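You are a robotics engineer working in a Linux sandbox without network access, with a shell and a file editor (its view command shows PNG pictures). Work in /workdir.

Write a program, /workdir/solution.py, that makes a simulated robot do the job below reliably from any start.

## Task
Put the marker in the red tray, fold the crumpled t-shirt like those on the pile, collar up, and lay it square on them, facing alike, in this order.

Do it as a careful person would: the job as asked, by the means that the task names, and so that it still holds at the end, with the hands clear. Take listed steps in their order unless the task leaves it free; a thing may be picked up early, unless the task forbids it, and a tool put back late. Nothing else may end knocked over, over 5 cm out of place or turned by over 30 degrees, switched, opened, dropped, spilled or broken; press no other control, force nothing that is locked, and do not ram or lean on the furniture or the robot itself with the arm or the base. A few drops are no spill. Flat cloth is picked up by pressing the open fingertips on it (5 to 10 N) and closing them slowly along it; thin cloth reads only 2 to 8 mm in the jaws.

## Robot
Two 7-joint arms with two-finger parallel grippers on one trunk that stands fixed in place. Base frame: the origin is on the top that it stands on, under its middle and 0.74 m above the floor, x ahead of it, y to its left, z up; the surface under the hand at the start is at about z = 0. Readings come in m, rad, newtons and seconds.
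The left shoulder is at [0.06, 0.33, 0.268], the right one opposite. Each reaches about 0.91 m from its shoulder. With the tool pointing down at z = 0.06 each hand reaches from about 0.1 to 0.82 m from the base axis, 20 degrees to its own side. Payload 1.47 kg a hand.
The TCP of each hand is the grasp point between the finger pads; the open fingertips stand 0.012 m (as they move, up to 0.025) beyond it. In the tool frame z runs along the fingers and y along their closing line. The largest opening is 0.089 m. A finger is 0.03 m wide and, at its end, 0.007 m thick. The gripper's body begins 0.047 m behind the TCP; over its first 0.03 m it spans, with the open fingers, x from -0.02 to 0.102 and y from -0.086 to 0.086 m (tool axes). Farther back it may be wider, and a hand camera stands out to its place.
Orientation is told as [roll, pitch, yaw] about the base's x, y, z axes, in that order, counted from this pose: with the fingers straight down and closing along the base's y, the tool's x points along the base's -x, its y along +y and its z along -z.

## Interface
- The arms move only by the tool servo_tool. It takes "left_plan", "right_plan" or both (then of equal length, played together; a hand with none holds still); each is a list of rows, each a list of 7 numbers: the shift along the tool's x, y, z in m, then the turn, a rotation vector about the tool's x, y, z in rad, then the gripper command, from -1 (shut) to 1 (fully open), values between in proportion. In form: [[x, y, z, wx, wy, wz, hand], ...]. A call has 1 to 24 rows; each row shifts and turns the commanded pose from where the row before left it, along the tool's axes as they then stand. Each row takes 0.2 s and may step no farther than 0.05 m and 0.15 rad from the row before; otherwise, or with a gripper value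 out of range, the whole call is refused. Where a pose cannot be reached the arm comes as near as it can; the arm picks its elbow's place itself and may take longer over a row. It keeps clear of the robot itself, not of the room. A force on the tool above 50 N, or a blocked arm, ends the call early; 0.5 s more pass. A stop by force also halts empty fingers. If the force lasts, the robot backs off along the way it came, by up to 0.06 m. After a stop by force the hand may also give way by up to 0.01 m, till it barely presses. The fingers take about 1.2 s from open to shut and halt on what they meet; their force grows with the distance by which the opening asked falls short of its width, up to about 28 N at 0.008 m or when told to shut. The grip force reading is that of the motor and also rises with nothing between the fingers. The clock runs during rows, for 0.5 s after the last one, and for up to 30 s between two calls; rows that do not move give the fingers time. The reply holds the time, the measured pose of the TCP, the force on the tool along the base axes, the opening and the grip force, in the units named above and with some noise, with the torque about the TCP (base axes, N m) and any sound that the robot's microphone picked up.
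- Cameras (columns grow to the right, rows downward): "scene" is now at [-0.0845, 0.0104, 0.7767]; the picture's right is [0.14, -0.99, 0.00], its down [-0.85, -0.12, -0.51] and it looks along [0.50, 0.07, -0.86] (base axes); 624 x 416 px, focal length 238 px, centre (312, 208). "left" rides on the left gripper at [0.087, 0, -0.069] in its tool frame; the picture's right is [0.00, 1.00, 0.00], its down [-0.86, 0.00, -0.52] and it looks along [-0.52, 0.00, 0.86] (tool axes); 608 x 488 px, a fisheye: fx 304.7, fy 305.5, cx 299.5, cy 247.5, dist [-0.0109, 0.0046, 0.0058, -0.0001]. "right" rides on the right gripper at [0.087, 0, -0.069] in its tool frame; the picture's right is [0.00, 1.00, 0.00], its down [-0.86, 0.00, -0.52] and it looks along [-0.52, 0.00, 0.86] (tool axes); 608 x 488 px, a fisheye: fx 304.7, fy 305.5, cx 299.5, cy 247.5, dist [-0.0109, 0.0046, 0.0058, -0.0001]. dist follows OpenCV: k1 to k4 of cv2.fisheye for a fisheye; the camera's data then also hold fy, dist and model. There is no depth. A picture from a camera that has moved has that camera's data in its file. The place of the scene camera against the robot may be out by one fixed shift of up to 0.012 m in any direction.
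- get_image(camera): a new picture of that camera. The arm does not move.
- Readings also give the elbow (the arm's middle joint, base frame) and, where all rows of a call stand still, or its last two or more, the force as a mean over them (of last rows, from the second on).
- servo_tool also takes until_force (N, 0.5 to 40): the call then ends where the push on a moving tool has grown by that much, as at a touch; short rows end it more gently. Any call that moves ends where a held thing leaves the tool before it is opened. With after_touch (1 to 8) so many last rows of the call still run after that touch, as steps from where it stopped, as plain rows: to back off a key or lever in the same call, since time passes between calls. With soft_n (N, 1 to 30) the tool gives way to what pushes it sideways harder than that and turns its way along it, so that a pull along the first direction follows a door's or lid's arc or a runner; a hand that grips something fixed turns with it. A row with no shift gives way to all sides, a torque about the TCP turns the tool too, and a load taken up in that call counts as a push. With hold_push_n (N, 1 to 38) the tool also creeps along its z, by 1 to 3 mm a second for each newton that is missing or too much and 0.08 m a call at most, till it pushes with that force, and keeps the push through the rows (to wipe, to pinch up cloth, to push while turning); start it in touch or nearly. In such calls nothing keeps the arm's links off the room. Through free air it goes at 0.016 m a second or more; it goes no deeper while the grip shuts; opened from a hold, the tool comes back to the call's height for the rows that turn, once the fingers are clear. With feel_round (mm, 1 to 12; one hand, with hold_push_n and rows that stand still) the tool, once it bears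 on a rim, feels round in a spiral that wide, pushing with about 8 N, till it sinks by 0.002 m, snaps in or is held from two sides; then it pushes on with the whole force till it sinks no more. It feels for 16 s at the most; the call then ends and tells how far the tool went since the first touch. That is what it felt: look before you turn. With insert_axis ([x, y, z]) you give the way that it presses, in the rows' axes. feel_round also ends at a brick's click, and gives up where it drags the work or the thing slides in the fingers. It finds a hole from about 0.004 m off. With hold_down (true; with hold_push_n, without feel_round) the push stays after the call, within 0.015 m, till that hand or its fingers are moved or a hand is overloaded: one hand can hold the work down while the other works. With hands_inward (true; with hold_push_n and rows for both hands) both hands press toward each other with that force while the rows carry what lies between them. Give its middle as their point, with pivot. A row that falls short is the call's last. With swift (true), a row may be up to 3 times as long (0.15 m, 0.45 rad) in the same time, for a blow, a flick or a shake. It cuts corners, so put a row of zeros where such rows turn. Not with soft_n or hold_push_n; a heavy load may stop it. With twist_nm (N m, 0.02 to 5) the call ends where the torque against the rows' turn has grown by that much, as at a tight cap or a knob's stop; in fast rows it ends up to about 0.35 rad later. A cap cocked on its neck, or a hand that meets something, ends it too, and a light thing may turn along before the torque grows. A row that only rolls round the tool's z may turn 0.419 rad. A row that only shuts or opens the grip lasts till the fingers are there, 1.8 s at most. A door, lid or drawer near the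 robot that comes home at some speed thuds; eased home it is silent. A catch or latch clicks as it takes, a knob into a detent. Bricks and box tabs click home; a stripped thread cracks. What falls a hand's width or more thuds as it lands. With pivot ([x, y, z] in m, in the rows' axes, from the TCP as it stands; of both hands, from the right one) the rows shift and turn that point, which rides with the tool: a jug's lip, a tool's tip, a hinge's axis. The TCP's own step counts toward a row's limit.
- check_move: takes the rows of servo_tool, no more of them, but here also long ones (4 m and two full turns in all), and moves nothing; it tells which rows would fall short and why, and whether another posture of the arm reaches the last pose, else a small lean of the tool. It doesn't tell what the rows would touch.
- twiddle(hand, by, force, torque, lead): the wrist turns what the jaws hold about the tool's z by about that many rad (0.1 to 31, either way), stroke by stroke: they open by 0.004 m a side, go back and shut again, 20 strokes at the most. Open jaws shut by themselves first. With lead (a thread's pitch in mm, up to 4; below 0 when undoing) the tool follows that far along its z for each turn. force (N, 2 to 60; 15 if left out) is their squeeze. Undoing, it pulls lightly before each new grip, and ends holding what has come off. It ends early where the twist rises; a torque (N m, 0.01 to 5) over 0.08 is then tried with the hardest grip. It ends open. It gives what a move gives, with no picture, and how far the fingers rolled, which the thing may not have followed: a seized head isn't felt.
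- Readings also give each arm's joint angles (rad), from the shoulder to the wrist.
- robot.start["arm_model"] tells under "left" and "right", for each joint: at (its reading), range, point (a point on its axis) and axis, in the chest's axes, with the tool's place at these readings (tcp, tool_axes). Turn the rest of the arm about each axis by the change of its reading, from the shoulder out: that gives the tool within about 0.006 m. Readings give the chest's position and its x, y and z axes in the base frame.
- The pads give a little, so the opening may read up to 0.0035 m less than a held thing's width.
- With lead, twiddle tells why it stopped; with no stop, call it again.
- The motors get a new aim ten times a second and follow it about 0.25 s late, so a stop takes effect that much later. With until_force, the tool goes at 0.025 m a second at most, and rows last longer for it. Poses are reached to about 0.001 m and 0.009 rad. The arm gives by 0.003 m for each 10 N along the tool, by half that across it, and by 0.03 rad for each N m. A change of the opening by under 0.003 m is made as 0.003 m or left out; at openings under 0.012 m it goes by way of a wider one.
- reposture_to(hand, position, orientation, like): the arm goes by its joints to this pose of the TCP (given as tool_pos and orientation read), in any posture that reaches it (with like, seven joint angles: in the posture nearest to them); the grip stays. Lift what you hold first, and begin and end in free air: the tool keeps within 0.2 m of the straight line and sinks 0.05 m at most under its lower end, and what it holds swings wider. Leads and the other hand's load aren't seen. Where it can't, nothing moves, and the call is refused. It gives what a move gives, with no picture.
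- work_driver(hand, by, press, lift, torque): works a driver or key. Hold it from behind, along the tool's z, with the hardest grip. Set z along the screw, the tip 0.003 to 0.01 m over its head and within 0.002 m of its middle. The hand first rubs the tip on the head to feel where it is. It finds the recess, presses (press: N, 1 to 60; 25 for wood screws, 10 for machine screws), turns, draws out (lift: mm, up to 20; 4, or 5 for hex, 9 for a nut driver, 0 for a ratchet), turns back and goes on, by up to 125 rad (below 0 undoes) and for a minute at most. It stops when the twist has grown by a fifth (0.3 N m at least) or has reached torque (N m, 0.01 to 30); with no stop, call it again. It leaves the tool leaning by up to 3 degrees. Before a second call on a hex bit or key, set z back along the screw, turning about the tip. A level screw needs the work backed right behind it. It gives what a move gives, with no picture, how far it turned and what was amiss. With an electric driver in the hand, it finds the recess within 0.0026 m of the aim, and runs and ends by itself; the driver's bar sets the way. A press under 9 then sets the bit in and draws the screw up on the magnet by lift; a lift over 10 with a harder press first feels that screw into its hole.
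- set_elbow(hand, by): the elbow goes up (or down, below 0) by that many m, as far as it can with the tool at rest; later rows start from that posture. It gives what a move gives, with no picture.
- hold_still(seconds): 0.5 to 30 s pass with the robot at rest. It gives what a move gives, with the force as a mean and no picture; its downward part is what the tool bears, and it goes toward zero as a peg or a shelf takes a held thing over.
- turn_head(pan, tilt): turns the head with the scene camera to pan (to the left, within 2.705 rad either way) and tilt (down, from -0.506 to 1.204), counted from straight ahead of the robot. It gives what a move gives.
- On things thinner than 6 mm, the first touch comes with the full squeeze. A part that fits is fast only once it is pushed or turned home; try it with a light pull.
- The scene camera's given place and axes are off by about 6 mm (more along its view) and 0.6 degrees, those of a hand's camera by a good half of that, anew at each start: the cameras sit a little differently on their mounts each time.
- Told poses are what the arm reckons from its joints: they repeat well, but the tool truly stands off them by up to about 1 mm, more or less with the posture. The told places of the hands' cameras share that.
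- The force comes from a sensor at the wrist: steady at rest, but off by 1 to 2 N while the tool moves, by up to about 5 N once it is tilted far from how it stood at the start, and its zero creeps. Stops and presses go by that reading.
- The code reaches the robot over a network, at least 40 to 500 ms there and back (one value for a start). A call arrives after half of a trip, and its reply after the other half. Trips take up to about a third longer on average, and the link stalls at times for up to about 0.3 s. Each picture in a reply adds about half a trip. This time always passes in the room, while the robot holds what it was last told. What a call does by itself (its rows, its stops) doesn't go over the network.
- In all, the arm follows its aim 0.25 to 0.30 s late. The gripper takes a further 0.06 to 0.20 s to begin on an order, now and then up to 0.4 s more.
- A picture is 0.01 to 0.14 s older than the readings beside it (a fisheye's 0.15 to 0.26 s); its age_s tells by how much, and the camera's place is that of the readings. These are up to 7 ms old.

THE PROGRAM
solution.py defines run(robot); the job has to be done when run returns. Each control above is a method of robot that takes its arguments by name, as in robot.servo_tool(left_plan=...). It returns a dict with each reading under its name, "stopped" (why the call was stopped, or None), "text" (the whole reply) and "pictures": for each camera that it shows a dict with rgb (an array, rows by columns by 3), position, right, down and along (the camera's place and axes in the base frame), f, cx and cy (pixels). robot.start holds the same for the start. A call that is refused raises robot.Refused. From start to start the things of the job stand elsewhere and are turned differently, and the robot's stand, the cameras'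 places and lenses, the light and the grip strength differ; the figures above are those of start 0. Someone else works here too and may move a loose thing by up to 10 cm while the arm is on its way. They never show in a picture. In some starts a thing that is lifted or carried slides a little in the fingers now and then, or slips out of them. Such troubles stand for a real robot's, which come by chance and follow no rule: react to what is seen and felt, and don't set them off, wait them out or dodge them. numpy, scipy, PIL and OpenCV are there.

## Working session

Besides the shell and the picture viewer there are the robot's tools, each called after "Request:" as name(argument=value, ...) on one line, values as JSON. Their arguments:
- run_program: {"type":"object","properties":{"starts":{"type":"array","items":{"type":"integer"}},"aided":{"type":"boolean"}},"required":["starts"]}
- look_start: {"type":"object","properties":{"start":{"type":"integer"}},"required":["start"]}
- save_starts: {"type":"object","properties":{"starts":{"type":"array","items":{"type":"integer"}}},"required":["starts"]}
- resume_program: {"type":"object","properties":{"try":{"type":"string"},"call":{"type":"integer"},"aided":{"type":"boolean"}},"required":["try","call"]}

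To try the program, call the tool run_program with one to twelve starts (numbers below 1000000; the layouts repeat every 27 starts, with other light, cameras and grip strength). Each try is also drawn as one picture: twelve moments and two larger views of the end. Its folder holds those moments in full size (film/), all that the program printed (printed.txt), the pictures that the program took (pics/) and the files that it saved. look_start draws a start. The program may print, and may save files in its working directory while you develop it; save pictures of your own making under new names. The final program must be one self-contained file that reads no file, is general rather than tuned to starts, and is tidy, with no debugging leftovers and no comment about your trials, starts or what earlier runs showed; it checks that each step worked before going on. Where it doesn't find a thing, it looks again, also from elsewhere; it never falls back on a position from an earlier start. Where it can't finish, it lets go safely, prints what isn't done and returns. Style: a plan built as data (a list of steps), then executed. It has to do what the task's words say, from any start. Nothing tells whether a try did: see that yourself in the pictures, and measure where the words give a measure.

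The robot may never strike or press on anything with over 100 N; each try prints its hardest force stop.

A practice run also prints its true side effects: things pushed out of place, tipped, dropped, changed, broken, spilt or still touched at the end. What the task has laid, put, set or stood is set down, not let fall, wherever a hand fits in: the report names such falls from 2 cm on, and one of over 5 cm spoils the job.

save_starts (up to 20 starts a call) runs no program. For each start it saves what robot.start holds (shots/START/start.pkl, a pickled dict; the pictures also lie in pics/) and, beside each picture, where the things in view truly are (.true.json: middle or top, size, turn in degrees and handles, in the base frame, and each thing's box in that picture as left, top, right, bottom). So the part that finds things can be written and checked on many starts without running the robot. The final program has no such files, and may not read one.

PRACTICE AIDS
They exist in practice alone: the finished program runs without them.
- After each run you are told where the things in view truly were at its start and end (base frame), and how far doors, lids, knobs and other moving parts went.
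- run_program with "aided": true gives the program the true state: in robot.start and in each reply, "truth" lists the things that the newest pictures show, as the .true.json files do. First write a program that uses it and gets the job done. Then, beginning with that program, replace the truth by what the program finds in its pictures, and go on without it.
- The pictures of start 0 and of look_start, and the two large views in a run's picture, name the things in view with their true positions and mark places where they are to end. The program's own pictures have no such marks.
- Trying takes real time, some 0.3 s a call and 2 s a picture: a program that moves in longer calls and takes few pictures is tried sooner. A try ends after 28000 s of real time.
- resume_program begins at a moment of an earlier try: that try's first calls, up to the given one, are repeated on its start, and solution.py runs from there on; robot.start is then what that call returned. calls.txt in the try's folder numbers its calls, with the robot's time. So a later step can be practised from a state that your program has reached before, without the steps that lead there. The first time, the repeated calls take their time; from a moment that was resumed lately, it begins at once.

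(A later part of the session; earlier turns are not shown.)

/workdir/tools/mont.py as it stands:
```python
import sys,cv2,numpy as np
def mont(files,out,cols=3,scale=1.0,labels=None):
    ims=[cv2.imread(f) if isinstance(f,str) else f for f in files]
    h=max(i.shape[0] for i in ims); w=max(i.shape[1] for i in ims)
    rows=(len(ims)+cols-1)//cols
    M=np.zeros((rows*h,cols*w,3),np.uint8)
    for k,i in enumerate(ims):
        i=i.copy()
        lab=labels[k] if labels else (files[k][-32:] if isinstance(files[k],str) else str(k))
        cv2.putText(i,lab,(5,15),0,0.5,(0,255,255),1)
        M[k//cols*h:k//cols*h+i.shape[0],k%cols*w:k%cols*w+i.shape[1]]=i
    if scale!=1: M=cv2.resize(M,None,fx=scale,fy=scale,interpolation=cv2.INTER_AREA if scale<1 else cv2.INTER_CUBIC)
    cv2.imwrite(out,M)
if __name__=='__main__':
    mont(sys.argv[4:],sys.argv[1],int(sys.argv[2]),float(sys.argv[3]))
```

```bash
cd /workdir && cat src/b_see.py
```

```text
# ---------------------------------------------------------------- seeing

CELL = 0.002
GRID_X = np.arange(-0.10, 0.76, CELL)
GRID_Y = np.arange(-0.50, 0.92, CELL)
GRID = np.stack(np.meshgrid(GRID_X, GRID_Y, indexing="ij"), axis=-1)
MAST = (GRID[..., 0] < 0.07) & (np.abs(GRID[..., 1]) < 0.25)


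def project(picture, points):
    """Pixel (column, row) of points in the base frame."""
    d = points - picture["position"]
    x, y, z = d @ picture["right"], d @ picture["down"], d @ picture["along"]
    if picture.get("model") == "fisheye":
        r = np.hypot(x, y) + 1e-9
        t = np.arctan2(r, z)
        scale = t * np.polyval([*picture["dist"][::-1], 1.0], t * t) / r
    else:
        scale = 1.0 / np.maximum(z, 1e-6)
    return (picture["cx"] + picture["f"] * scale * x,
            picture["cy"] + picture.get("fy", picture["f"]) * scale * y)


def disc(radius):
    n = 2 * int(round(radius / CELL)) + 1
    return cv2.getStructuringElement(cv2.MORPH_ELLIPSE, (n, n))


def morph(mask, operation, radius):
    return cv2.morphologyEx(mask.astype(np.uint8), operation, disc(radius)) > 0


def blobs(mask, least_area):
    """Connected parts of a mask, the largest first."""
    count, labels, stats, _ = cv2.connectedComponentsWithStats(mask.astype(np.uint8))
    order = sorted(range(1, count), key=lambda i: -stats[i, cv2.CC_STAT_AREA])
    return [labels == i for i in order if stats[i, cv2.CC_STAT_AREA] * CELL ** 2 >= least_area]


def sample(image, points):
    """Values of a map of the table at (x, y) points."""
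    cells = (np.asarray(points) - GRID[0, 0]) / CELL
    return ndimage.map_coordinates(image, np.moveaxis(cells, -1, 0), output=float, order=1, mode="nearest")


def outline(mask):
    """The outer boundary of a mask's largest part, as (x, y) points."""
    found = cv2.findContours(mask.astype(np.uint8), cv2.RETR_EXTERNAL, cv2.CHAIN_APPROX_NONE)[0]
    return max(found, key=cv2.contourArea)[:, 0, ::-1] * CELL + GRID[0, 0]


def long_axis(points):
    """Middle, heading, length and width of an elongated patch of points."""
    middle = points.mean(axis=0)
    spread, axes = np.linalg.eigh(np.cov((points - middle).T))
    return middle, heading_of(axes[:, 1]), *np.sqrt(12 * spread[::-1])


class Box:
    """A rectangle on the table; its length lies along `heading`."""

    def __init__(self, middle, heading, length=0.0, width=0.0):
        self.middle, self.heading = np.array(middle, float), heading
        self.length, self.width = length, width
        self.along, self.across = unit(heading), unit(heading + 90)

    @classmethod
    def around(cls, points, near=0.0):
        """The smallest box round the points, with its length within 45 degrees of `near`."""
        angle = cv2.minAreaRect((points * 1000).astype(np.float32))[2]
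        frame = cls((0, 0), nearest_turn(angle, near, 90))
        local = frame.local(points)
        low, high = local.min(axis=0), local.max(axis=0)
        return cls(frame.at(*(low + high) / 2), frame.heading, *(high - low))

    def at(self, along, across):
        return self.middle + along * self.along + across * self.across

    def local(self, points):
        return (np.asarray(points) - self.middle) @ np.array([self.along, self.across]).T

    def covers(self, points, margin=0.0):
        return np.all(np.abs(self.local(points)) <= np.array([self.length, self.width]) / 2 + margin, axis=-1)


class View:
    """A picture redrawn as a map of the level plane at `height`, with the table's colour taken out."""

    def __init__(self, picture, height=0.0):
        self.picture, self.height = picture, height
        rgb = np.asarray(picture["rgb"], np.float32)
        column, row = project(picture, np.dstack([GRID, np.full(GRID.shape[:2], height)]))
        self.seen = (column > 1) & (column < rgb.shape[1] - 2) & (row > 1) & (row < rgb.shape[0] - 2)
        if picture.get("model") == "fisheye":
            self.seen &= (np.hypot(column - picture["cx"], row - picture["cy"]) < 325) & (row < 420)
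        flat = cv2.remap(rgb, column.astype(np.float32), row.astype(np.float32), cv2.INTER_LINEAR)
        self.rgb = cv2.GaussianBlur(flat, (0, 0), 0.6) / self.white(rgb) + 1e-3
        red, green, blue = np.moveaxis(self.rgb, -1, 0)
        self.grey = self.rgb.mean(axis=-1)
        fingers = (self.grey < 0.3) & (blue < 1.2 * red) & (red < 1.4 * green) & (row > 240)
        self.seen &= ~morph(morph(fingers, cv2.MORPH_OPEN, 0.004), cv2.MORPH_DILATE, 0.006)
        self.blue = self.seen & (blue > 1.33 * red) & (blue > 1.15 * green) & (blue > 0.08)
        self.red = self.seen & (red > 1.7 * green) & (red > 1.7 * blue) & (green < 1.25 * blue) & (red > 0.2)
        warm = self.seen & (red > 1.35 * blue) & (green > 1.15 * blue) & (red > 0.3)
        self.yellow = warm & (green > 0.74 * red) & (green > 1.6 * blue)
        self.orange = warm & (green < 0.78 * red) & ~self.red

    @staticmethod
    def white(rgb):
        """The colour of the bright, nearly grey things in a picture: the table and the arms."""
        pixels = rgb[::4, ::4].reshape(-1, 3)
        pixels = pixels[(pixels.min(axis=1) > 0.72 * pixels.max(axis=1)) & (pixels.min(axis=1) > 40)]
        if len(pixels) < 100:
            return np.full(3, 180.0, np.float32)
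        light = pixels.sum(axis=1)
        return np.median(pixels[light >= np.percentile(light, 60)], axis=0)

    def cloth(self, edge):
        """Where cloth lies this side of the table's far edge, print included."""
        mask = morph(self.blue & (GRID[..., 0] < edge) & ~MAST, cv2.MORPH_OPEN, CELL)
        printed = morph(mask, cv2.MORPH_CLOSE, 0.02) & morph(self.orange, cv2.MORPH_DILATE, 0.07)
        return ndimage.binary_fill_holes(mask | printed)


def find_table_edge(view):
    """The x of the table's far edge: the farthest straight step from a bright top down to the floor."""
    neutral = view.rgb.min(axis=-1)
    step = np.zeros_like(neutral)
    step[3:-3] = neutral[:-6] - neutral[6:]
    bright = np.roll(neutral, 3, axis=0) > 0.6
    usable = morph(view.seen, cv2.MORPH_ERODE, 0.01) & (np.abs(GRID[..., 1] - 0.2) < 0.5)
    votes = (np.clip(step, 0, 0.3) * (bright & usable)).sum(axis=1) * (GRID_X > 0.3)
    votes = ndimage.uniform_filter1d(votes, 3)
    if votes.max() * CELL < 0.03:
        return None
    peak = np.flatnonzero(votes > 0.6 * votes.max())[-1]
    near = slice(peak - 8, peak + 4)
    return float(np.average(GRID_X[near], weights=votes[near] ** 2))


MARKER_LENGTH, MARKER_RADIUS, MARKER_CAP = 0.13, 0.01, 0.038


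def find_marker(picture):
    """The marker as a Box: its yellow cap, and the way in which a barrel leads off from that."""
    view = View(picture, MARKER_RADIUS)
    for cap in blobs(morph(view.yellow, cv2.MORPH_OPEN, CELL), 2.5e-4):
        middle, axis, length, width = long_axis(GRID[cap])
        if not (length < 0.06 and 0.012 < width < 0.035):
            continue
        light = np.minimum(view.rgb[..., 2], 1.3)
        best = None
        for heading in np.concatenate([axis + np.arange(-30, 31), axis + np.arange(150, 211)]):
            frame = Box(middle, heading)
            along, across = np.meshgrid(np.arange(0.026, 0.104, 0.003), np.arange(-0.015, 0.0151, 0.0015))
            strip = sample(light, frame.at(along[..., None], across[..., None]))
            slope = np.median(np.diff(strip, axis=0), axis=1)
            barrel = np.percentile(strip[7:14], 20)
            score = np.abs(slope).sum() * min(barrel, 0.7) ** 2
            if best is None or score > best[0]:
                best = score, frame
        frame = best[1]
        return Box(frame.at((MARKER_LENGTH - MARKER_CAP) / 2, 0), frame.heading, MARKER_LENGTH, 2 * MARKER_RADIUS)
    return None


TRAY_RIM = 0.025


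def find_tray(picture):
    view = View(picture, 0.8 * TRAY_RIM)
    for part in blobs(morph(view.red, cv2.MORPH_CLOSE, 0.006), 0.008):
        if (morph(part, cv2.MORPH_DILATE, 0.004) & ~view.seen).any():
            continue
        points = cv2.convexHull(GRID[part].astype(np.float32))[:, 0]
        return Box.around(points, long_axis(GRID[part])[1])
    return None


def find_prints(view):
    """Each chest print as a Box at its orange bar, heading from the collar toward the hem."""
    prints = []
    letters = view.seen & (view.rgb.min(axis=-1) > 0.45) & ~view.orange
    letters &= morph(view.blue, cv2.MORPH_CLOSE, 0.014)
    for bar in blobs(morph(view.orange & morph(view.blue, cv2.MORPH_CLOSE, 0.02), cv2.MORPH_CLOSE, 0.004), 4e-4):
        middle, axis, length, width = long_axis(GRID[bar])
        if length < 0.07 or width > 0.03:
            continue
        sides = [Box(middle + 0.03 * unit(axis + turn), axis + turn, 0.04, length) for turn in (90, -90)]
        collar_side = max(sides, key=lambda side: (letters & side.covers(GRID)).sum())
        prints.append(Box(middle, nearest_turn(collar_side.heading + 180, 0), width, length))
    return prints


PILE_HEIGHT = 0.04


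def find_pile(picture, edge):
    """The pile as a Box heading from its collar toward its fold, and its print."""
    view = View(picture, 0.8 * PILE_HEIGHT)
    cloth = view.cloth(edge)
    for core in blobs(morph(cloth, cv2.MORPH_OPEN, 0.05), 0.07):
        marks = [mark for mark in find_prints(View(picture, PILE_HEIGHT)) if sample(core, [mark.middle])[0] > 0.5]
        if not marks:
            continue
        rough = Box.around(GRID[core], marks[0].heading)
        if core.sum() * CELL ** 2 < 0.85 * rough.length * rough.width:
            continue
        local = rough.local(GRID[cloth & rough.covers(GRID, 0.035)])
        ends = np.percentile(local[np.abs(local[:, 1]) < rough.width / 2 - 0.02, 0], [0.1, 99.7])
        middle = rough.at(ends.mean(), 0)
        pile = Box(middle, rough.heading, ends[1] - ends[0], rough.width)
        if not (pile.covers(GRID, 0.005) & ~view.seen).any():
            return pile, marks[0]
    return None


def find_heap(picture, edge, pile):
    """The crumpled shirt: its mask and the print on it."""
    view = View(picture, 0.012)
    parts = blobs(view.cloth(edge) & ~pile.covers(GRID, 0.02), 0.02)
    marks = [mark for mark in find_prints(view) if parts and sample(parts[0], [mark.middle])[0] > 0.5]
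    return (parts[0], marks[0]) if marks else None


def sleeve_grip(heap, mark, from_tip):
    """On the heap, the sleeve leads off sideways from the print. Gives a spot just inside its upper edge,
    the heading from there toward the hem, and the heading from the print toward the sleeve."""
    border = outline(heap)
    sideways = mark.local(border)[:, 1]
    out = mark.across * np.sign(sideways.max() + sideways.min())
    tip = border[np.argmax(border @ (out - 0.5 * mark.along))]
    ring = border[np.abs(np.linalg.norm(border - tip, axis=1) - from_tip) < CELL]
    on_edge = ring[np.argmin(ring @ mark.along)]
    heading = heading_of(tip - on_edge)
    inward = max((1, -1), key=lambda turn: unit(heading + 90 * turn) @ mark.along)
    return on_edge + 0.022 * unit(heading + 90 * inward), heading + 68 * inward, heading_of(out)


def corner_grip(cloth, toward, inset=0.028):
    """A spot just inside the corner of a mask that lies farthest along `toward`, and the way it points."""
    points = GRID[cloth]
    reach = points @ toward
    tip = points[reach > reach.max() - 0.006].mean(axis=0)
    heading = heading_of(tip - points[np.linalg.norm(points - tip, axis=1) < 0.06].mean(axis=0))
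    return tip - inset * unit(heading), heading


# Half of a flat t-shirt's outline, from the neck to the hem: (down from the collar, out from the middle).
CUT = np.array([(0.022, 0.0), (0.016, 0.045), (0.0, 0.077), (0.012, 0.090), (0.048, 0.215), (0.138, 0.383),
                (0.282, 0.320), (0.265, 0.262), (0.675, 0.250)])
SHIRT_LENGTH = CUT[-1, 0]


def along_polyline(corners, spacing=0.008):
    return np.concatenate([np.linspace(a, b, max(2, int(np.linalg.norm(b - a) / spacing)), endpoint=False)
                           for a, b in zip(corners, corners[1:])])


class Silhouette:
    """The cloth seen in several pictures, and those parts of its border that lie against the bare table."""

    def __init__(self, pictures, edge, pile, height=0.004):
        views = [View(picture, height) for picture in pictures]
        nearness = [view.seen / np.linalg.norm(GRID - view.picture["position"][:2], axis=-1).clip(0.01)
                    for view in views]
        best = np.argmax(nearness, axis=0)
        self.cloth = np.choose(best, [view.cloth(edge) for view in views])
        self.known = np.any([view.seen for view in views], axis=0) & (GRID[..., 0] < edge - 0.004) & ~MAST
        if pile is not None:
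            self.known &= ~pile.covers(GRID, 0.025)
        self.cloth &= self.known
        bare = self.known & ~self.cloth
        self.depth = CELL * (ndimage.distance_transform_edt(~bare) - ndimage.distance_transform_edt(~self.cloth))

    def fit(self, model, guess, reach=0.1, turn=12):
        """Where an outline given in a Box's own axes lies near that Box, and the share of it that matches."""
        def placed(pose):
            return Box(pose[:2], pose[2]).at(model[:, :1], model[:, 1:])

        def misses(pose):
            points = placed(pose)
            return sample(self.depth, points) * sample(self.known, points)

        worth = self.known * (np.exp(-(self.depth / 0.008) ** 2) - 0.35)
        shifts = np.mgrid[-reach:reach:0.007, -reach:reach:0.007].reshape(2, -1).T
        best = -np.inf
        for heading in guess.heading + np.arange(-turn, turn + 1, 2.0):
            scores = sample(worth, placed([*guess.middle, heading]) + shifts[:, None]).sum(axis=1)
            if scores.max() > best:
                best, pose = scores.max(), np.array([*guess.middle + shifts[scores.argmax()], heading])
        play = np.array([0.01, 0.01, 2.5])
        pose = optimize.least_squares(misses, pose, loss="soft_l1", f_scale=0.003, x_scale=play,
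                                      bounds=(pose - play, pose + play)).x
        visible = sample(self.known, placed(pose)) > 0.9
        match = np.mean(np.abs(misses(pose))[visible] < 0.012) if visible.sum() >= 20 else 0.0
        return Box(pose[:2], pose[2]), match

    def border(self, frame, stations, side):
        """How far from the frame's axis the cloth ends on one side, at each station; NaN where it is not seen."""
        steps = np.arange(0, 0.45, CELL / 2)
        found = []
        for station in stations:
            ray = frame.at(station, side * steps[:, None])
            on_cloth = np.flatnonzero(sample(self.cloth, ray[:-5]) > 0.5)
            ends_in_view = len(on_cloth) and sample(self.known, ray[[on_cloth[-1] + 4]])[0] > 0.99
            found.append(steps[on_cloth[-1] + 1] if ends_in_view else np.nan)
        return np.array(found)


def straight_line(stations, values):
    """A line through values that may have gaps and strays, as a function; None with too few of them."""
    good = np.isfinite(values)
    if good.sum() < 6:
        return None
    stations, values = stations[good], values[good]
    first, second = np.triu_indices(len(values), 3)
    slope = np.median((values[second] - values[first]) / (stations[second] - stations[first]))
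    return np.poly1d([slope, np.median(values - slope * stations)])
```

Request:
run_program(starts=[14,4], aided=true)

```text
start 14: the program ran to its end; ended at 133 s after 66 calls; force stops 0; side effects: shirt is still touched; picture: runs/018_start14/film.png
truly, at the start (base frame, m): marker middle [0.521, 0.473, 0.01], turned 78.0 degrees; red tray top [0.343, -0.26, 0.004], turned 91.0 degrees; blue work t-shirt middle [0.352, 0.154, 0.02], its own corners (two of the hem, then the upper outer ends) [[0.428, -0.099, 0.01], [0.367, 0.095, 0.001], [0.333, 0.195, 0.02], [0.362, -0.111, 0.006]], the middle of its top edge [0.324, 0.108, 0.002], 25% lying open; red tray middle [0.343, -0.26, 0.013], turned 91.0 degrees; folded blue t-shirt middle [0.277, 0.589, 0.029], turned 91.0 degrees; folded blue t-shirt middle [0.271, 0.583, 0.01], turned 89.0 degrees
truly, at the end (base frame, m): marker middle [0.337, -0.263, 0.014], turned -179.0 degrees; red tray top [0.343, -0.26, 0.004], turned 91.0 degrees; blue work t-shirt middle [0.335, 0.149, 0.013], its own corners (two of the hem, then the upper outer ends) [[0.251, 0.514, 0.046], [0.445, 0.497, 0.061], [0.464, -0.058, 0.016], [0.278, -0.049, 0.005]], the middle of its top edge [0.298, -0.152, 0.002], 51% lying open; red tray middle [0.343, -0.26, 0.013], turned 91.0 degrees
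heap [ 0.3127 -0.044 ] 32.72757855140159 [0.3494 0.4061] 94.51170641109947
hem corner [0.4798 0.0803] -34.956618756931185 [0.4891 0.073 ] 9.543381243068817 1.0
tension 0.8
near side [ 0.2832 -0.1571] 88.4746576252035 1.0
ease 0.49761345652944694
ease 0.09793047589527112
far side [ 0.2659 -0.1485] 84.2404787081953 0.9848484848484849 [0.1164 0.1226]
short {'left': np.float64(0.017554655832882654), 'right': np.float64(0.0711319961247171)}
ease 0.33967842420181
ease 0.33967842420181
strip [ 0.3145 -0.1535] 87.37222622331666 [0.2869 0.251 ] {'left': array([ 0.4316, -0.1208]), 'right': array([ 0.2005, -0.1182])}
  File "solution.py", line 1002, in run
    snapshot(job, spy, step.__name__); step(job)
                                       ~~~~^^^^^
  File "solution.py", line 852, in lift_shoulders
    self.pinch({hand: (spots[hand], strip.heading + 90) for hand in HANDS}, 0.035)
    ~~~~~~~~~~^^^^^^^^^^^^^^^^^^^^^^^^^^^^^^^^^^^^^^^^^^^^^^^^^^^^^^^^^^^^^^^^^^^^
  File "solution.py", line 563, in pinch
    self.check_hold(*spots)
    ~~~~~~~~~~~~~~~^^^^^^^^
  File "solution.py", line 568, in check_hold
    raise Trouble(f"the {hand} hand holds no cloth")
<run_path>.Trouble: the right hand holds no cloth

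start 4: the program ran to its end; ended at 135 s after 61 calls; force stops 0; side effects: none; picture: runs/018_start4/film.png
truly, at the start (base frame, m): marker middle [0.407, 0.454, 0.01], turned 76.0 degrees; red tray top [0.245, -0.21, 0.004], turned 81.0 degrees; blue work t-shirt middle [0.252, 0.154, 0.02], its own corners (two of the hem, then the upper outer ends) [[0.328, -0.099, 0.01], [0.267, 0.095, 0.001], [0.233, 0.195, 0.02], [0.262, -0.111, 0.006]], the middle of its top edge [0.224, 0.108, 0.002], 25% lying open; folded blue t-shirt middle [0.177, 0.589, 0.029], turned 91.0 degrees; red tray middle [0.245, -0.21, 0.013], turned 81.0 degrees; folded blue t-shirt middle [0.171, 0.583, 0.01], turned 89.0 degrees
truly, at the end (base frame, m): marker middle [0.249, -0.214, 0.014], turned 171.0 degrees; red tray top [0.245, -0.21, 0.004], turned 81.0 degrees; blue work t-shirt middle [0.283, 0.219, 0.015], its own corners (two of the hem, then the upper outer ends) [[0.219, 0.584, 0.048], [0.445, 0.55, 0.005], [0.482, -0.01, -0.003], [0.251, 0.026, 0.005]], the middle of its top edge [0.286, -0.063, 0.002], 55% lying open
heap [ 0.2172 -0.0404] 31.130102354155994 [0.2534 0.3875] 100.3173865018842
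hem corner [0.3879 0.097 ] -34.38533121555455 [0.3956 0.082 ] 4.36292968022861 1.0
tension 0.8500000000000001
near side [ 0.2627 -0.0845] 89.49999999981961 1.0
ease 0.35519992649704724
ease 0.35519992649704724
far side [ 0.2663 -0.0885] 91.29472143648663 1.0 [0.1242 0.0783]
short {'left': np.float64(0.03698922605433097), 'right': np.float64(0.15106371557387044)}
ease 0.3439351351743925
ease 0.3439351351743925
hauled {'left': np.float64(0.08), 'right': np.float64(0.12606371557387044)} {'left': array([0.2919, 0.5472]), 'right': array([ 0.3547, -0.0165])} [ 0.1078 -0.0658] 78.97484726313549 1.0
Traceback (most recent call last):
  File "solution.py", line 1002, in run
    snapshot(job, spy, step.__name__); step(job)
                                       ~~~~^^^^^
  File "solution.py", line 816, in haul_in
    raise Trouble("the far side did not come on to the table")
<run_path>.Trouble: the far side did not come on to the table
```

```bash
cd /workdir; ls runs/018_start14/c*.png runs/018_start4/c*.png | tr '\n' ' '; grep -E "STATE" runs/018_start14/log.txt | cut -c1-40 | tr '\n' ';'; echo; grep -E "STATE" runs/018_start4/log.txt | cut -c1-40| tr '\n' ';'; cat tools/o.py tools/m.py tools/lg.sh
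```

```text
runs/018_start14/c003_left.png runs/018_start14/c004_right.png runs/018_start14/c005_left.png runs/018_start14/c007_left.png runs/018_start14/c013_right.png runs/018_start14/c018_left.png runs/018_start14/c020_right.png runs/018_start14/c021_left.png runs/018_start14/c027_scene.png runs/018_start14/c029_scene.png runs/018_start14/c033_left.png runs/018_start14/c034_scene.png runs/018_start14/c042_scene.png runs/018_start14/c046_right.png runs/018_start14/c048_right.png runs/018_start14/c052_left.png runs/018_start14/c053_right.png runs/018_start14/c061_left.png runs/018_start14/c062_right.png runs/018_start4/c003_left.png runs/018_start4/c004_right.png runs/018_start4/c005_left.png runs/018_start4/c007_left.png runs/018_start4/c013_right.png runs/018_start4/c018_left.png runs/018_start4/c020_right.png runs/018_start4/c021_left.png runs/018_start4/c027_scene.png runs/018_start4/c029_scene.png runs/018_start4/c033_left.png runs/018_start4/c034_scene.png runs/018_start4/c042_scene.png runs/018_start4/c046_right.png runs/018_start4/c048_right.png runs/018_start4/c051_left.png runs/018_start4/c052_right.png runs/018_start4/c060_left.png runs/018_start4/c061_right.png STATE 0 get_ready ({'edge': None, 'pile';STATE 2 survey ({'edge': None, 'pile': N;STATE 4 pick_marker ({'edge': 0.57300927;STATE 11 put_marker ({'edge': 0.57300927;STATE 17 check_marker ({'edge': 0.573009;STATE 18 take_heap ({'edge': 0.573009273;STATE 25 shake_out ({'edge': 0.573009273;STATE 32 take_hem ({'edge': 0.5730092730;STATE 37 spread ({'edge': 0.573009273008;STATE 45 fold_near_side ({'edge': 0.5730;STATE 51 look_at_far_side ({'edge': 0.57;STATE 53 haul_in ({'edge': 0.57300927300;STATE 53 fold_far_side ({'edge': 0.57300;STATE 60 lift_shoulders ({'edge': 0.5730;
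STATE 0 get_ready ({'edge': None, 'pile';STATE 2 survey ({'edge': None, 'pile': N;STATE 4 pick_marker ({'edge': 0.47690049;STATE 11 put_marker ({'edge': 0.47690049;STATE 17 check_marker ({'edge': 0.476900;STATE 18 take_heap ({'edge': 0.476900497;STATE 25 shake_out ({'edge': 0.476900497;STATE 32 take_hem ({'edge': 0.4769004977;STATE 37 spread ({'edge': 0.476900497708;STATE 45 fold_near_side ({'edge': 0.4769;STATE 50 look_at_far_side ({'edge': 0.47;STATE 52 haul_in ({'edge': 0.47690049770;import sys; sys.path.insert(0,'tools')
from vis import *
# usage: o.py z res x0 x1 y0 y1 cols files...
z,res=float(sys.argv[1]),float(sys.argv[2]); box=[float(a) for a in sys.argv[3:7]]; cols=int(sys.argv[7]); fs=sys.argv[8:]
def br(i): return np.clip(255*(i/255.)**0.7,0,255).astype(np.uint8)
mont([br(ortho(load(f),z,res=res,box=box)) for f in fs],'v/m1.png',cols,1,labels=[f[-32:] for f in fs])
import sys,cv2; sys.path.insert(0,'/workdir/tools')
from mont import mont
mont([(255*(cv2.imread(f)[:430]/255.)**0.7).astype('uint8') for f in sys.argv[3:]],'/workdir/v/a.png',int(sys.argv[1]),float(sys.argv[2]),[f[-30:] for f in sys.argv[3:]])
#!/bin/bash
# lg.sh run from_call
awk -v n=$2 '/^\[[0-9]+\]/{k=substr($1,2)+0} k>=n' runs/$1/log.txt | sed -E 's/^(STATE [0-9]+ [a-z_]+).*/\1/; s/stopped in row ([0-9]+) \(([a-z]+) hand\): the force on the tool changed.*/TOUCH/; s/servo_tool //; s/^ +/ /; s/, /,/g; s/ q \[[^]]*\]//' | awk '!(/TRUTH/ && $0==p){print} /TRUTH/{p=$0}' | cut -c1-190
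```

```bash
cd /workdir && R=runs/018_start14; python3 tools/o.py 0.005 0.0015 0.0 0.65 -0.35 0.8 2 $R/c046_right.png $R/c048_right.png $R/c052_left.png $R/c053_right.png $R/c061_left.png $R/c062_right.png; tools/lg.sh 018_start14 45 | grep -v TRUTH
```

```text
[45] rows=1 t=83.9 real=578 
 l [0.2096,0.5161,0.158] [-13.0,-15.0,-88.0] F [-0.3,-0.5,0.3] w 0.0041 E -0.0659
 r [0.1411,-0.0418,0.1895] [-2.0,-9.0,-90.0] F [0.9,0.7,-0.6] w 0.0032 E -0.033
STATE 45 fold_near_side
[46] pic c046_right 0.153
PRINT near side [ 0.2832 -0.1571] 88.4746576252035 1.0
[47] rows=11 t=87.8 real=626 
 l [0.2293,0.5104,0.0761] [-4.0,-4.0,-90.0] F [0.0,-0.6,0.5] w 0.0041 E -0.059
 r [0.2504,-0.0488,0.0504] [-0.0,-0.0,-90.0] F [0.1,0.4,0.6] w 0.0032 E 0.0719
[48] pic c048_right 0.166
PRINT ease 0.49761345652944694
[49] rows=1 t=88.8 real=639 
 l [0.2295,0.5086,0.0763] [-5.0,-5.0,-90.0] F [0.1,-0.2,0.5] w 0.0041 E -0.0549
 r [0.2502,-0.0457,0.0507] [-0.0,-0.0,-90.0] F [0.2,0.0,0.3] w 0.0032 E 0.0741
PRINT ease 0.09793047589527112
[50] rows=1 t=90.4 real=655 
 l [0.2294,0.5086,0.0763] [-5.0,-5.0,-90.0] F [0.2,-0.3,0.1] w 0.0504 E -0.0549
 r [0.2502,-0.0458,0.0507] [-0.0,-0.0,-90.0] F [0.2,0.1,0.2] w 0.0496 E 0.0741
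[51] rows=19 t=94.8 real=672 
 l [0.3987,0.4407,0.4446] [-0.0,2.0,180.0] F [-0.1,-0.2,0.5] w 0.0504 E -0.0051
 r [0.379,-0.0302,0.4448] [-0.0,3.0,180.0] F [-0.4,0.4,0.1] w 0.0496 E 0.0672
STATE 51 look_at_far_side
[52] pic c052_left 0.204
[53] pic c053_right 0.164
PRINT far side [ 0.2659 -0.1485] 84.2404787081953 0.9848484848484849 [0.1164 0.1226]
STATE 53 haul_in
PRINT short {'left': np.float64(0.017554655832882654),'right': np.float64(0.0711319961247171)}
STATE 53 fold_far_side
[54] rows=15 t=99.8 real=680 
 l [0.542,0.4612,0.0697] [0.0,-0.0,-96.0] F [-0.3,0.1,0.3] w 0.0412 E 0.2141
 r [0.5429,-0.0313,0.07] [-0.0,-0.0,84.0] F [0.0,-0.1,0.2] w 0.0405 E 0.2392
[55] rows=3 t=102.5 real=693 TOUCH
 l [0.5422,0.4624,0.0268] [0.0,-0.0,-96.0] F [-0.2,-0.2,1.7] w 0.0405 E 0.2379
[56] rows=3 t=105.3 real=714 TOUCH
 r [0.5437,-0.031,0.0264] [-0.0,-0.0,84.0] F [0.1,0.0,1.6] w 0.0405 E 0.2551
[57] rows=2 t=111.1 real=772 
 l [0.5423,0.4627,0.0273] [0.0,-0.0,-96.0] F [-1.1,-0.5,3.8] w 0.0052 E 0.2379
 r [0.5432,-0.0313,0.0268] [-0.0,-1.0,84.0] F [-0.1,0.4,3.5] w 0.0052 E 0.255
[58] rows=11 t=114.7 real=829 
 l [0.4269,0.4735,0.077] [0.0,-0.0,-96.0] F [0.4,-0.6,1.1] w 0.0052 E 0.1149
 r [0.3834,-0.016,0.0491] [0.0,0.0,84.0] F [0.2,0.1,0.2] w 0.0048 E 0.1651
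PRINT ease 0.33967842420181
PRINT ease 0.33967842420181
[59] rows=1 t=116.3 real=846 
 l [0.427,0.4735,0.0771] [0.0,-0.0,-96.0] F [0.0,-0.1,0.1] w 0.05 E 0.1149
 r [0.3834,-0.0158,0.0491] [0.0,0.0,84.0] F [0.2,0.1,0.3] w 0.0504 E 0.1651
[60] rows=20 t=121.1 real=859 
 l [0.3988,0.4397,0.4452] [-0.0,2.0,-180.0] F [-0.2,-0.1,-0.2] w 0.05 E -0.005
 r [0.3785,-0.0306,0.4441] [-0.0,3.0,-180.0] F [-0.3,-0.1,0.3] w 0.0504 E 0.07
STATE 60 lift_shoulders
[61] pic c061_left 0.188
[62] pic c062_right 0.181
PRINT strip [ 0.3145 -0.1535] 87.37222622331666 [0.2869 0.251 ] {'left': array([ 0.4316,-0.1208]),'right': array([ 0.2005,-0.1182])}
[63] rows=17 t=125.8 real=867 
 l [0.4314,-0.121,0.0603] [-0.0,0.0,177.0] F [-0.2,0.0,-0.1] w 0.0407 E 0.1782
 r [0.2007,-0.1191,0.0586] [0.0,0.0,177.0] F [0.0,-0.2,0.3] w 0.0412 E -0.015
[64] rows=3 t=128.1 real=880 TOUCH
 l [0.4318,-0.1214,0.0285] [-0.0,0.0,177.0] F [-0.3,0.0,1.6] w 0.0407 E 0.1861
[65] rows=2 t=130.4 real=898 TOUCH
 r [0.2013,-0.1188,0.0281] [0.0,0.0,177.0] F [0.2,-0.9,3.4] w 0.04 E 0.0211
[66] rows=2 t=132.8 real=923 
 l [0.4321,-0.1221,0.0296] [-0.0,-0.0,178.0] F [-0.8,0.6,4.0] w 0.0032 E 0.1858
 r [0.202,-0.1177,0.0282] [-0.0,0.0,177.0] F [0.4,0.9,4.3] w 0.0 E 0.023
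PRINT   File "solution.py",line 1002,in run
 snapshot(job,spy,step.__name__); step(job)
 ~~~~^^^^^
 File "solution.py",line 852,in lift_shoulders
 self.pinch({hand: (spots[hand],strip.heading + 90) for hand in HANDS},0.035)
 ~~~~~~~~~~^^^^^^^^^^^^^^^^^^^^^^^^^^^^^^^^^^^^^^^^^^^^^^^^^^^^^^^^^^^^^^^^^^^^
 File "solution.py",line 563,in pinch
 self.check_hold(*spots)
 ~~~~~~~~~~~~~~~^^^^^^^^
 File "solution.py",line 568,in check_hold
 raise Trouble(f"the {hand} hand holds no cloth")
<run_path>.Trouble: the right hand holds no cloth
```

View /workdir/v/m1.png

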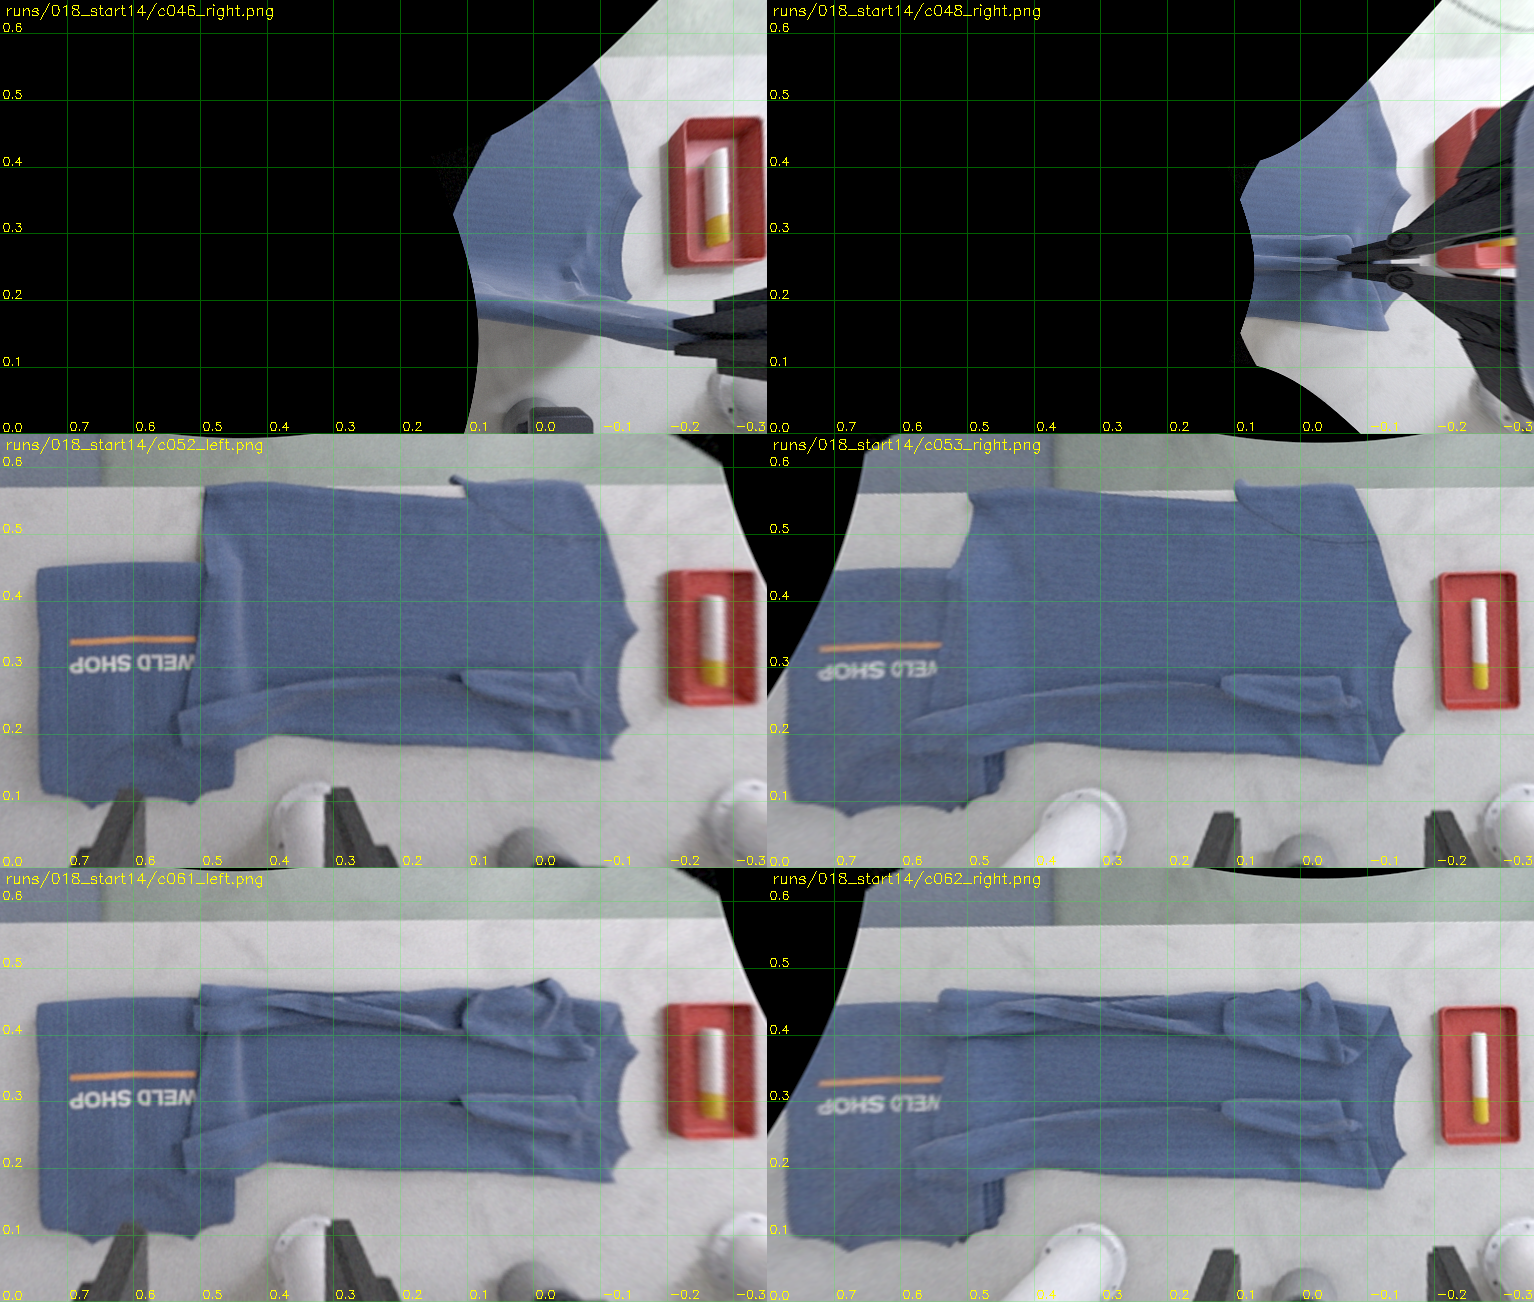

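```bash
cd /workdir && R=runs/018_start4; python3 tools/o.py 0.005 0.0015 0.0 0.6 -0.35 0.8 2 $R/c051_left.png $R/c052_right.png $R/c060_left.png $R/c061_right.png; tools/lg.sh 018_start4 43 | grep -v TRUTH | head -42
```

```text
[43] rows=14 t=92.0 real=534 
 l [0.3797,0.5785,0.0985] [-0.0,0.0,-90.0] F [-0.1,-1.6,-0.2] w 0.004 E 0.101
 r [0.2994,0.0178,0.0794] [0.0,0.0,-90.0] F [1.1,1.4,-0.3] w 0.0032 E 0.115
[44] rows=6 t=94.8 real=559 
 l [0.1713,0.5844,0.222] [-7.0,-14.0,-89.0] F [-0.2,-1.3,-0.5] w 0.004 E -0.07
 r [0.1272,0.0166,0.2487] [0.0,0.0,-90.0] F [0.2,1.1,-0.7] w 0.0032 E -0.0288
[45] rows=2 t=96.8 real=575 
 l [0.2055,0.5782,0.1587] [-5.0,-8.0,-89.0] F [-1.0,-0.9,-0.2] w 0.004 E -0.0621
 r [0.1391,0.0196,0.1901] [0.0,0.0,-90.0] F [0.1,0.7,-0.4] w 0.0032 E -0.012
STATE 45 fold_near_side
[46] pic c046_right 0.221
PRINT near side [ 0.2627 -0.0845] 89.49999999981961 1.0
[47] rows=11 t=100.5 real=607 
 l [0.1939,0.5747,0.0771] [0.0,0.0,-90.0] F [0.1,0.0,1.4] w 0.004 E -0.053
 r [0.2264,0.0193,0.0506] [0.0,0.0,-90.0] F [-0.1,0.7,0.1] w 0.0032 E 0.1041
[48] pic c048_right 0.209
PRINT ease 0.35519992649704724
PRINT ease 0.35519992649704724
[49] rows=1 t=102.8 real=629 
 l [0.1939,0.5744,0.0774] [0.0,-0.0,-90.0] F [-0.4,-0.5,0.7] w 0.05 E -0.053
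 r [0.2263,0.0192,0.0509] [-0.0,0.0,-90.0] F [0.1,0.1,0.0] w 0.0493 E 0.1041
[50] rows=19 t=107.5 real=644 
 l [0.3991,0.441,0.4441] [0.0,2.0,180.0] F [-0.1,-0.2,0.0] w 0.05 E -0.0032
 r [0.3791,-0.0302,0.4446] [0.0,3.0,180.0] F [-0.3,0.1,0.1] w 0.0493 E 0.069
STATE 50 look_at_far_side
[51] pic c051_left 0.229
[52] pic c052_right 0.218
PRINT far side [ 0.2663 -0.0885] 91.29472143648663 1.0 [0.1242 0.0783]
STATE 52 haul_in
PRINT short {'left': np.float64(0.03698922605433097),'right': np.float64(0.15106371557387044)}
[53] rows=14 t=113.1 real=653 
 l [0.2908,0.5472,0.0842] [-0.0,0.0,-89.0] F [-0.4,-0.2,-0.1] w 0.0396 E 0.0111
 r [0.355,-0.0159,0.0858] [0.0,-0.0,91.0] F [-0.2,0.1,0.0] w 0.0389 E 0.131
[54] rows=4 t=115.0 real=661 TOUCH
 l [0.2917,0.5482,0.0662] [-0.0,0.0,-89.0] F [-1.3,-0.5,2.8] w 0.0396 E 0.032
[55] rows=4 t=118.6 real=687 TOUCH
 r [0.3559,-0.0152,0.027] [0.0,-0.0,91.0] F [-0.1,0.5,2.1] w 0.0392 E 0.1771
[56] rows=2 t=125.1 real=740 
 l [0.2915,0.5483,0.0667] [0.0,0.0,-88.0] F [0.1,-0.5,3.7] w 0.0029 E 0.0301
 r [0.3557,-0.0153,0.0274] [-0.0,-0.0,91.0] F [0.6,-0.1,4.8] w 0.004 E 0.176
[57] rows=8 t=127.5 real=762 
 l [0.2131,0.5475,0.0955] [-3.0,-4.0,-88.0] F [0.0,-0.2,0.1] w 0.0025 E -0.0521
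```

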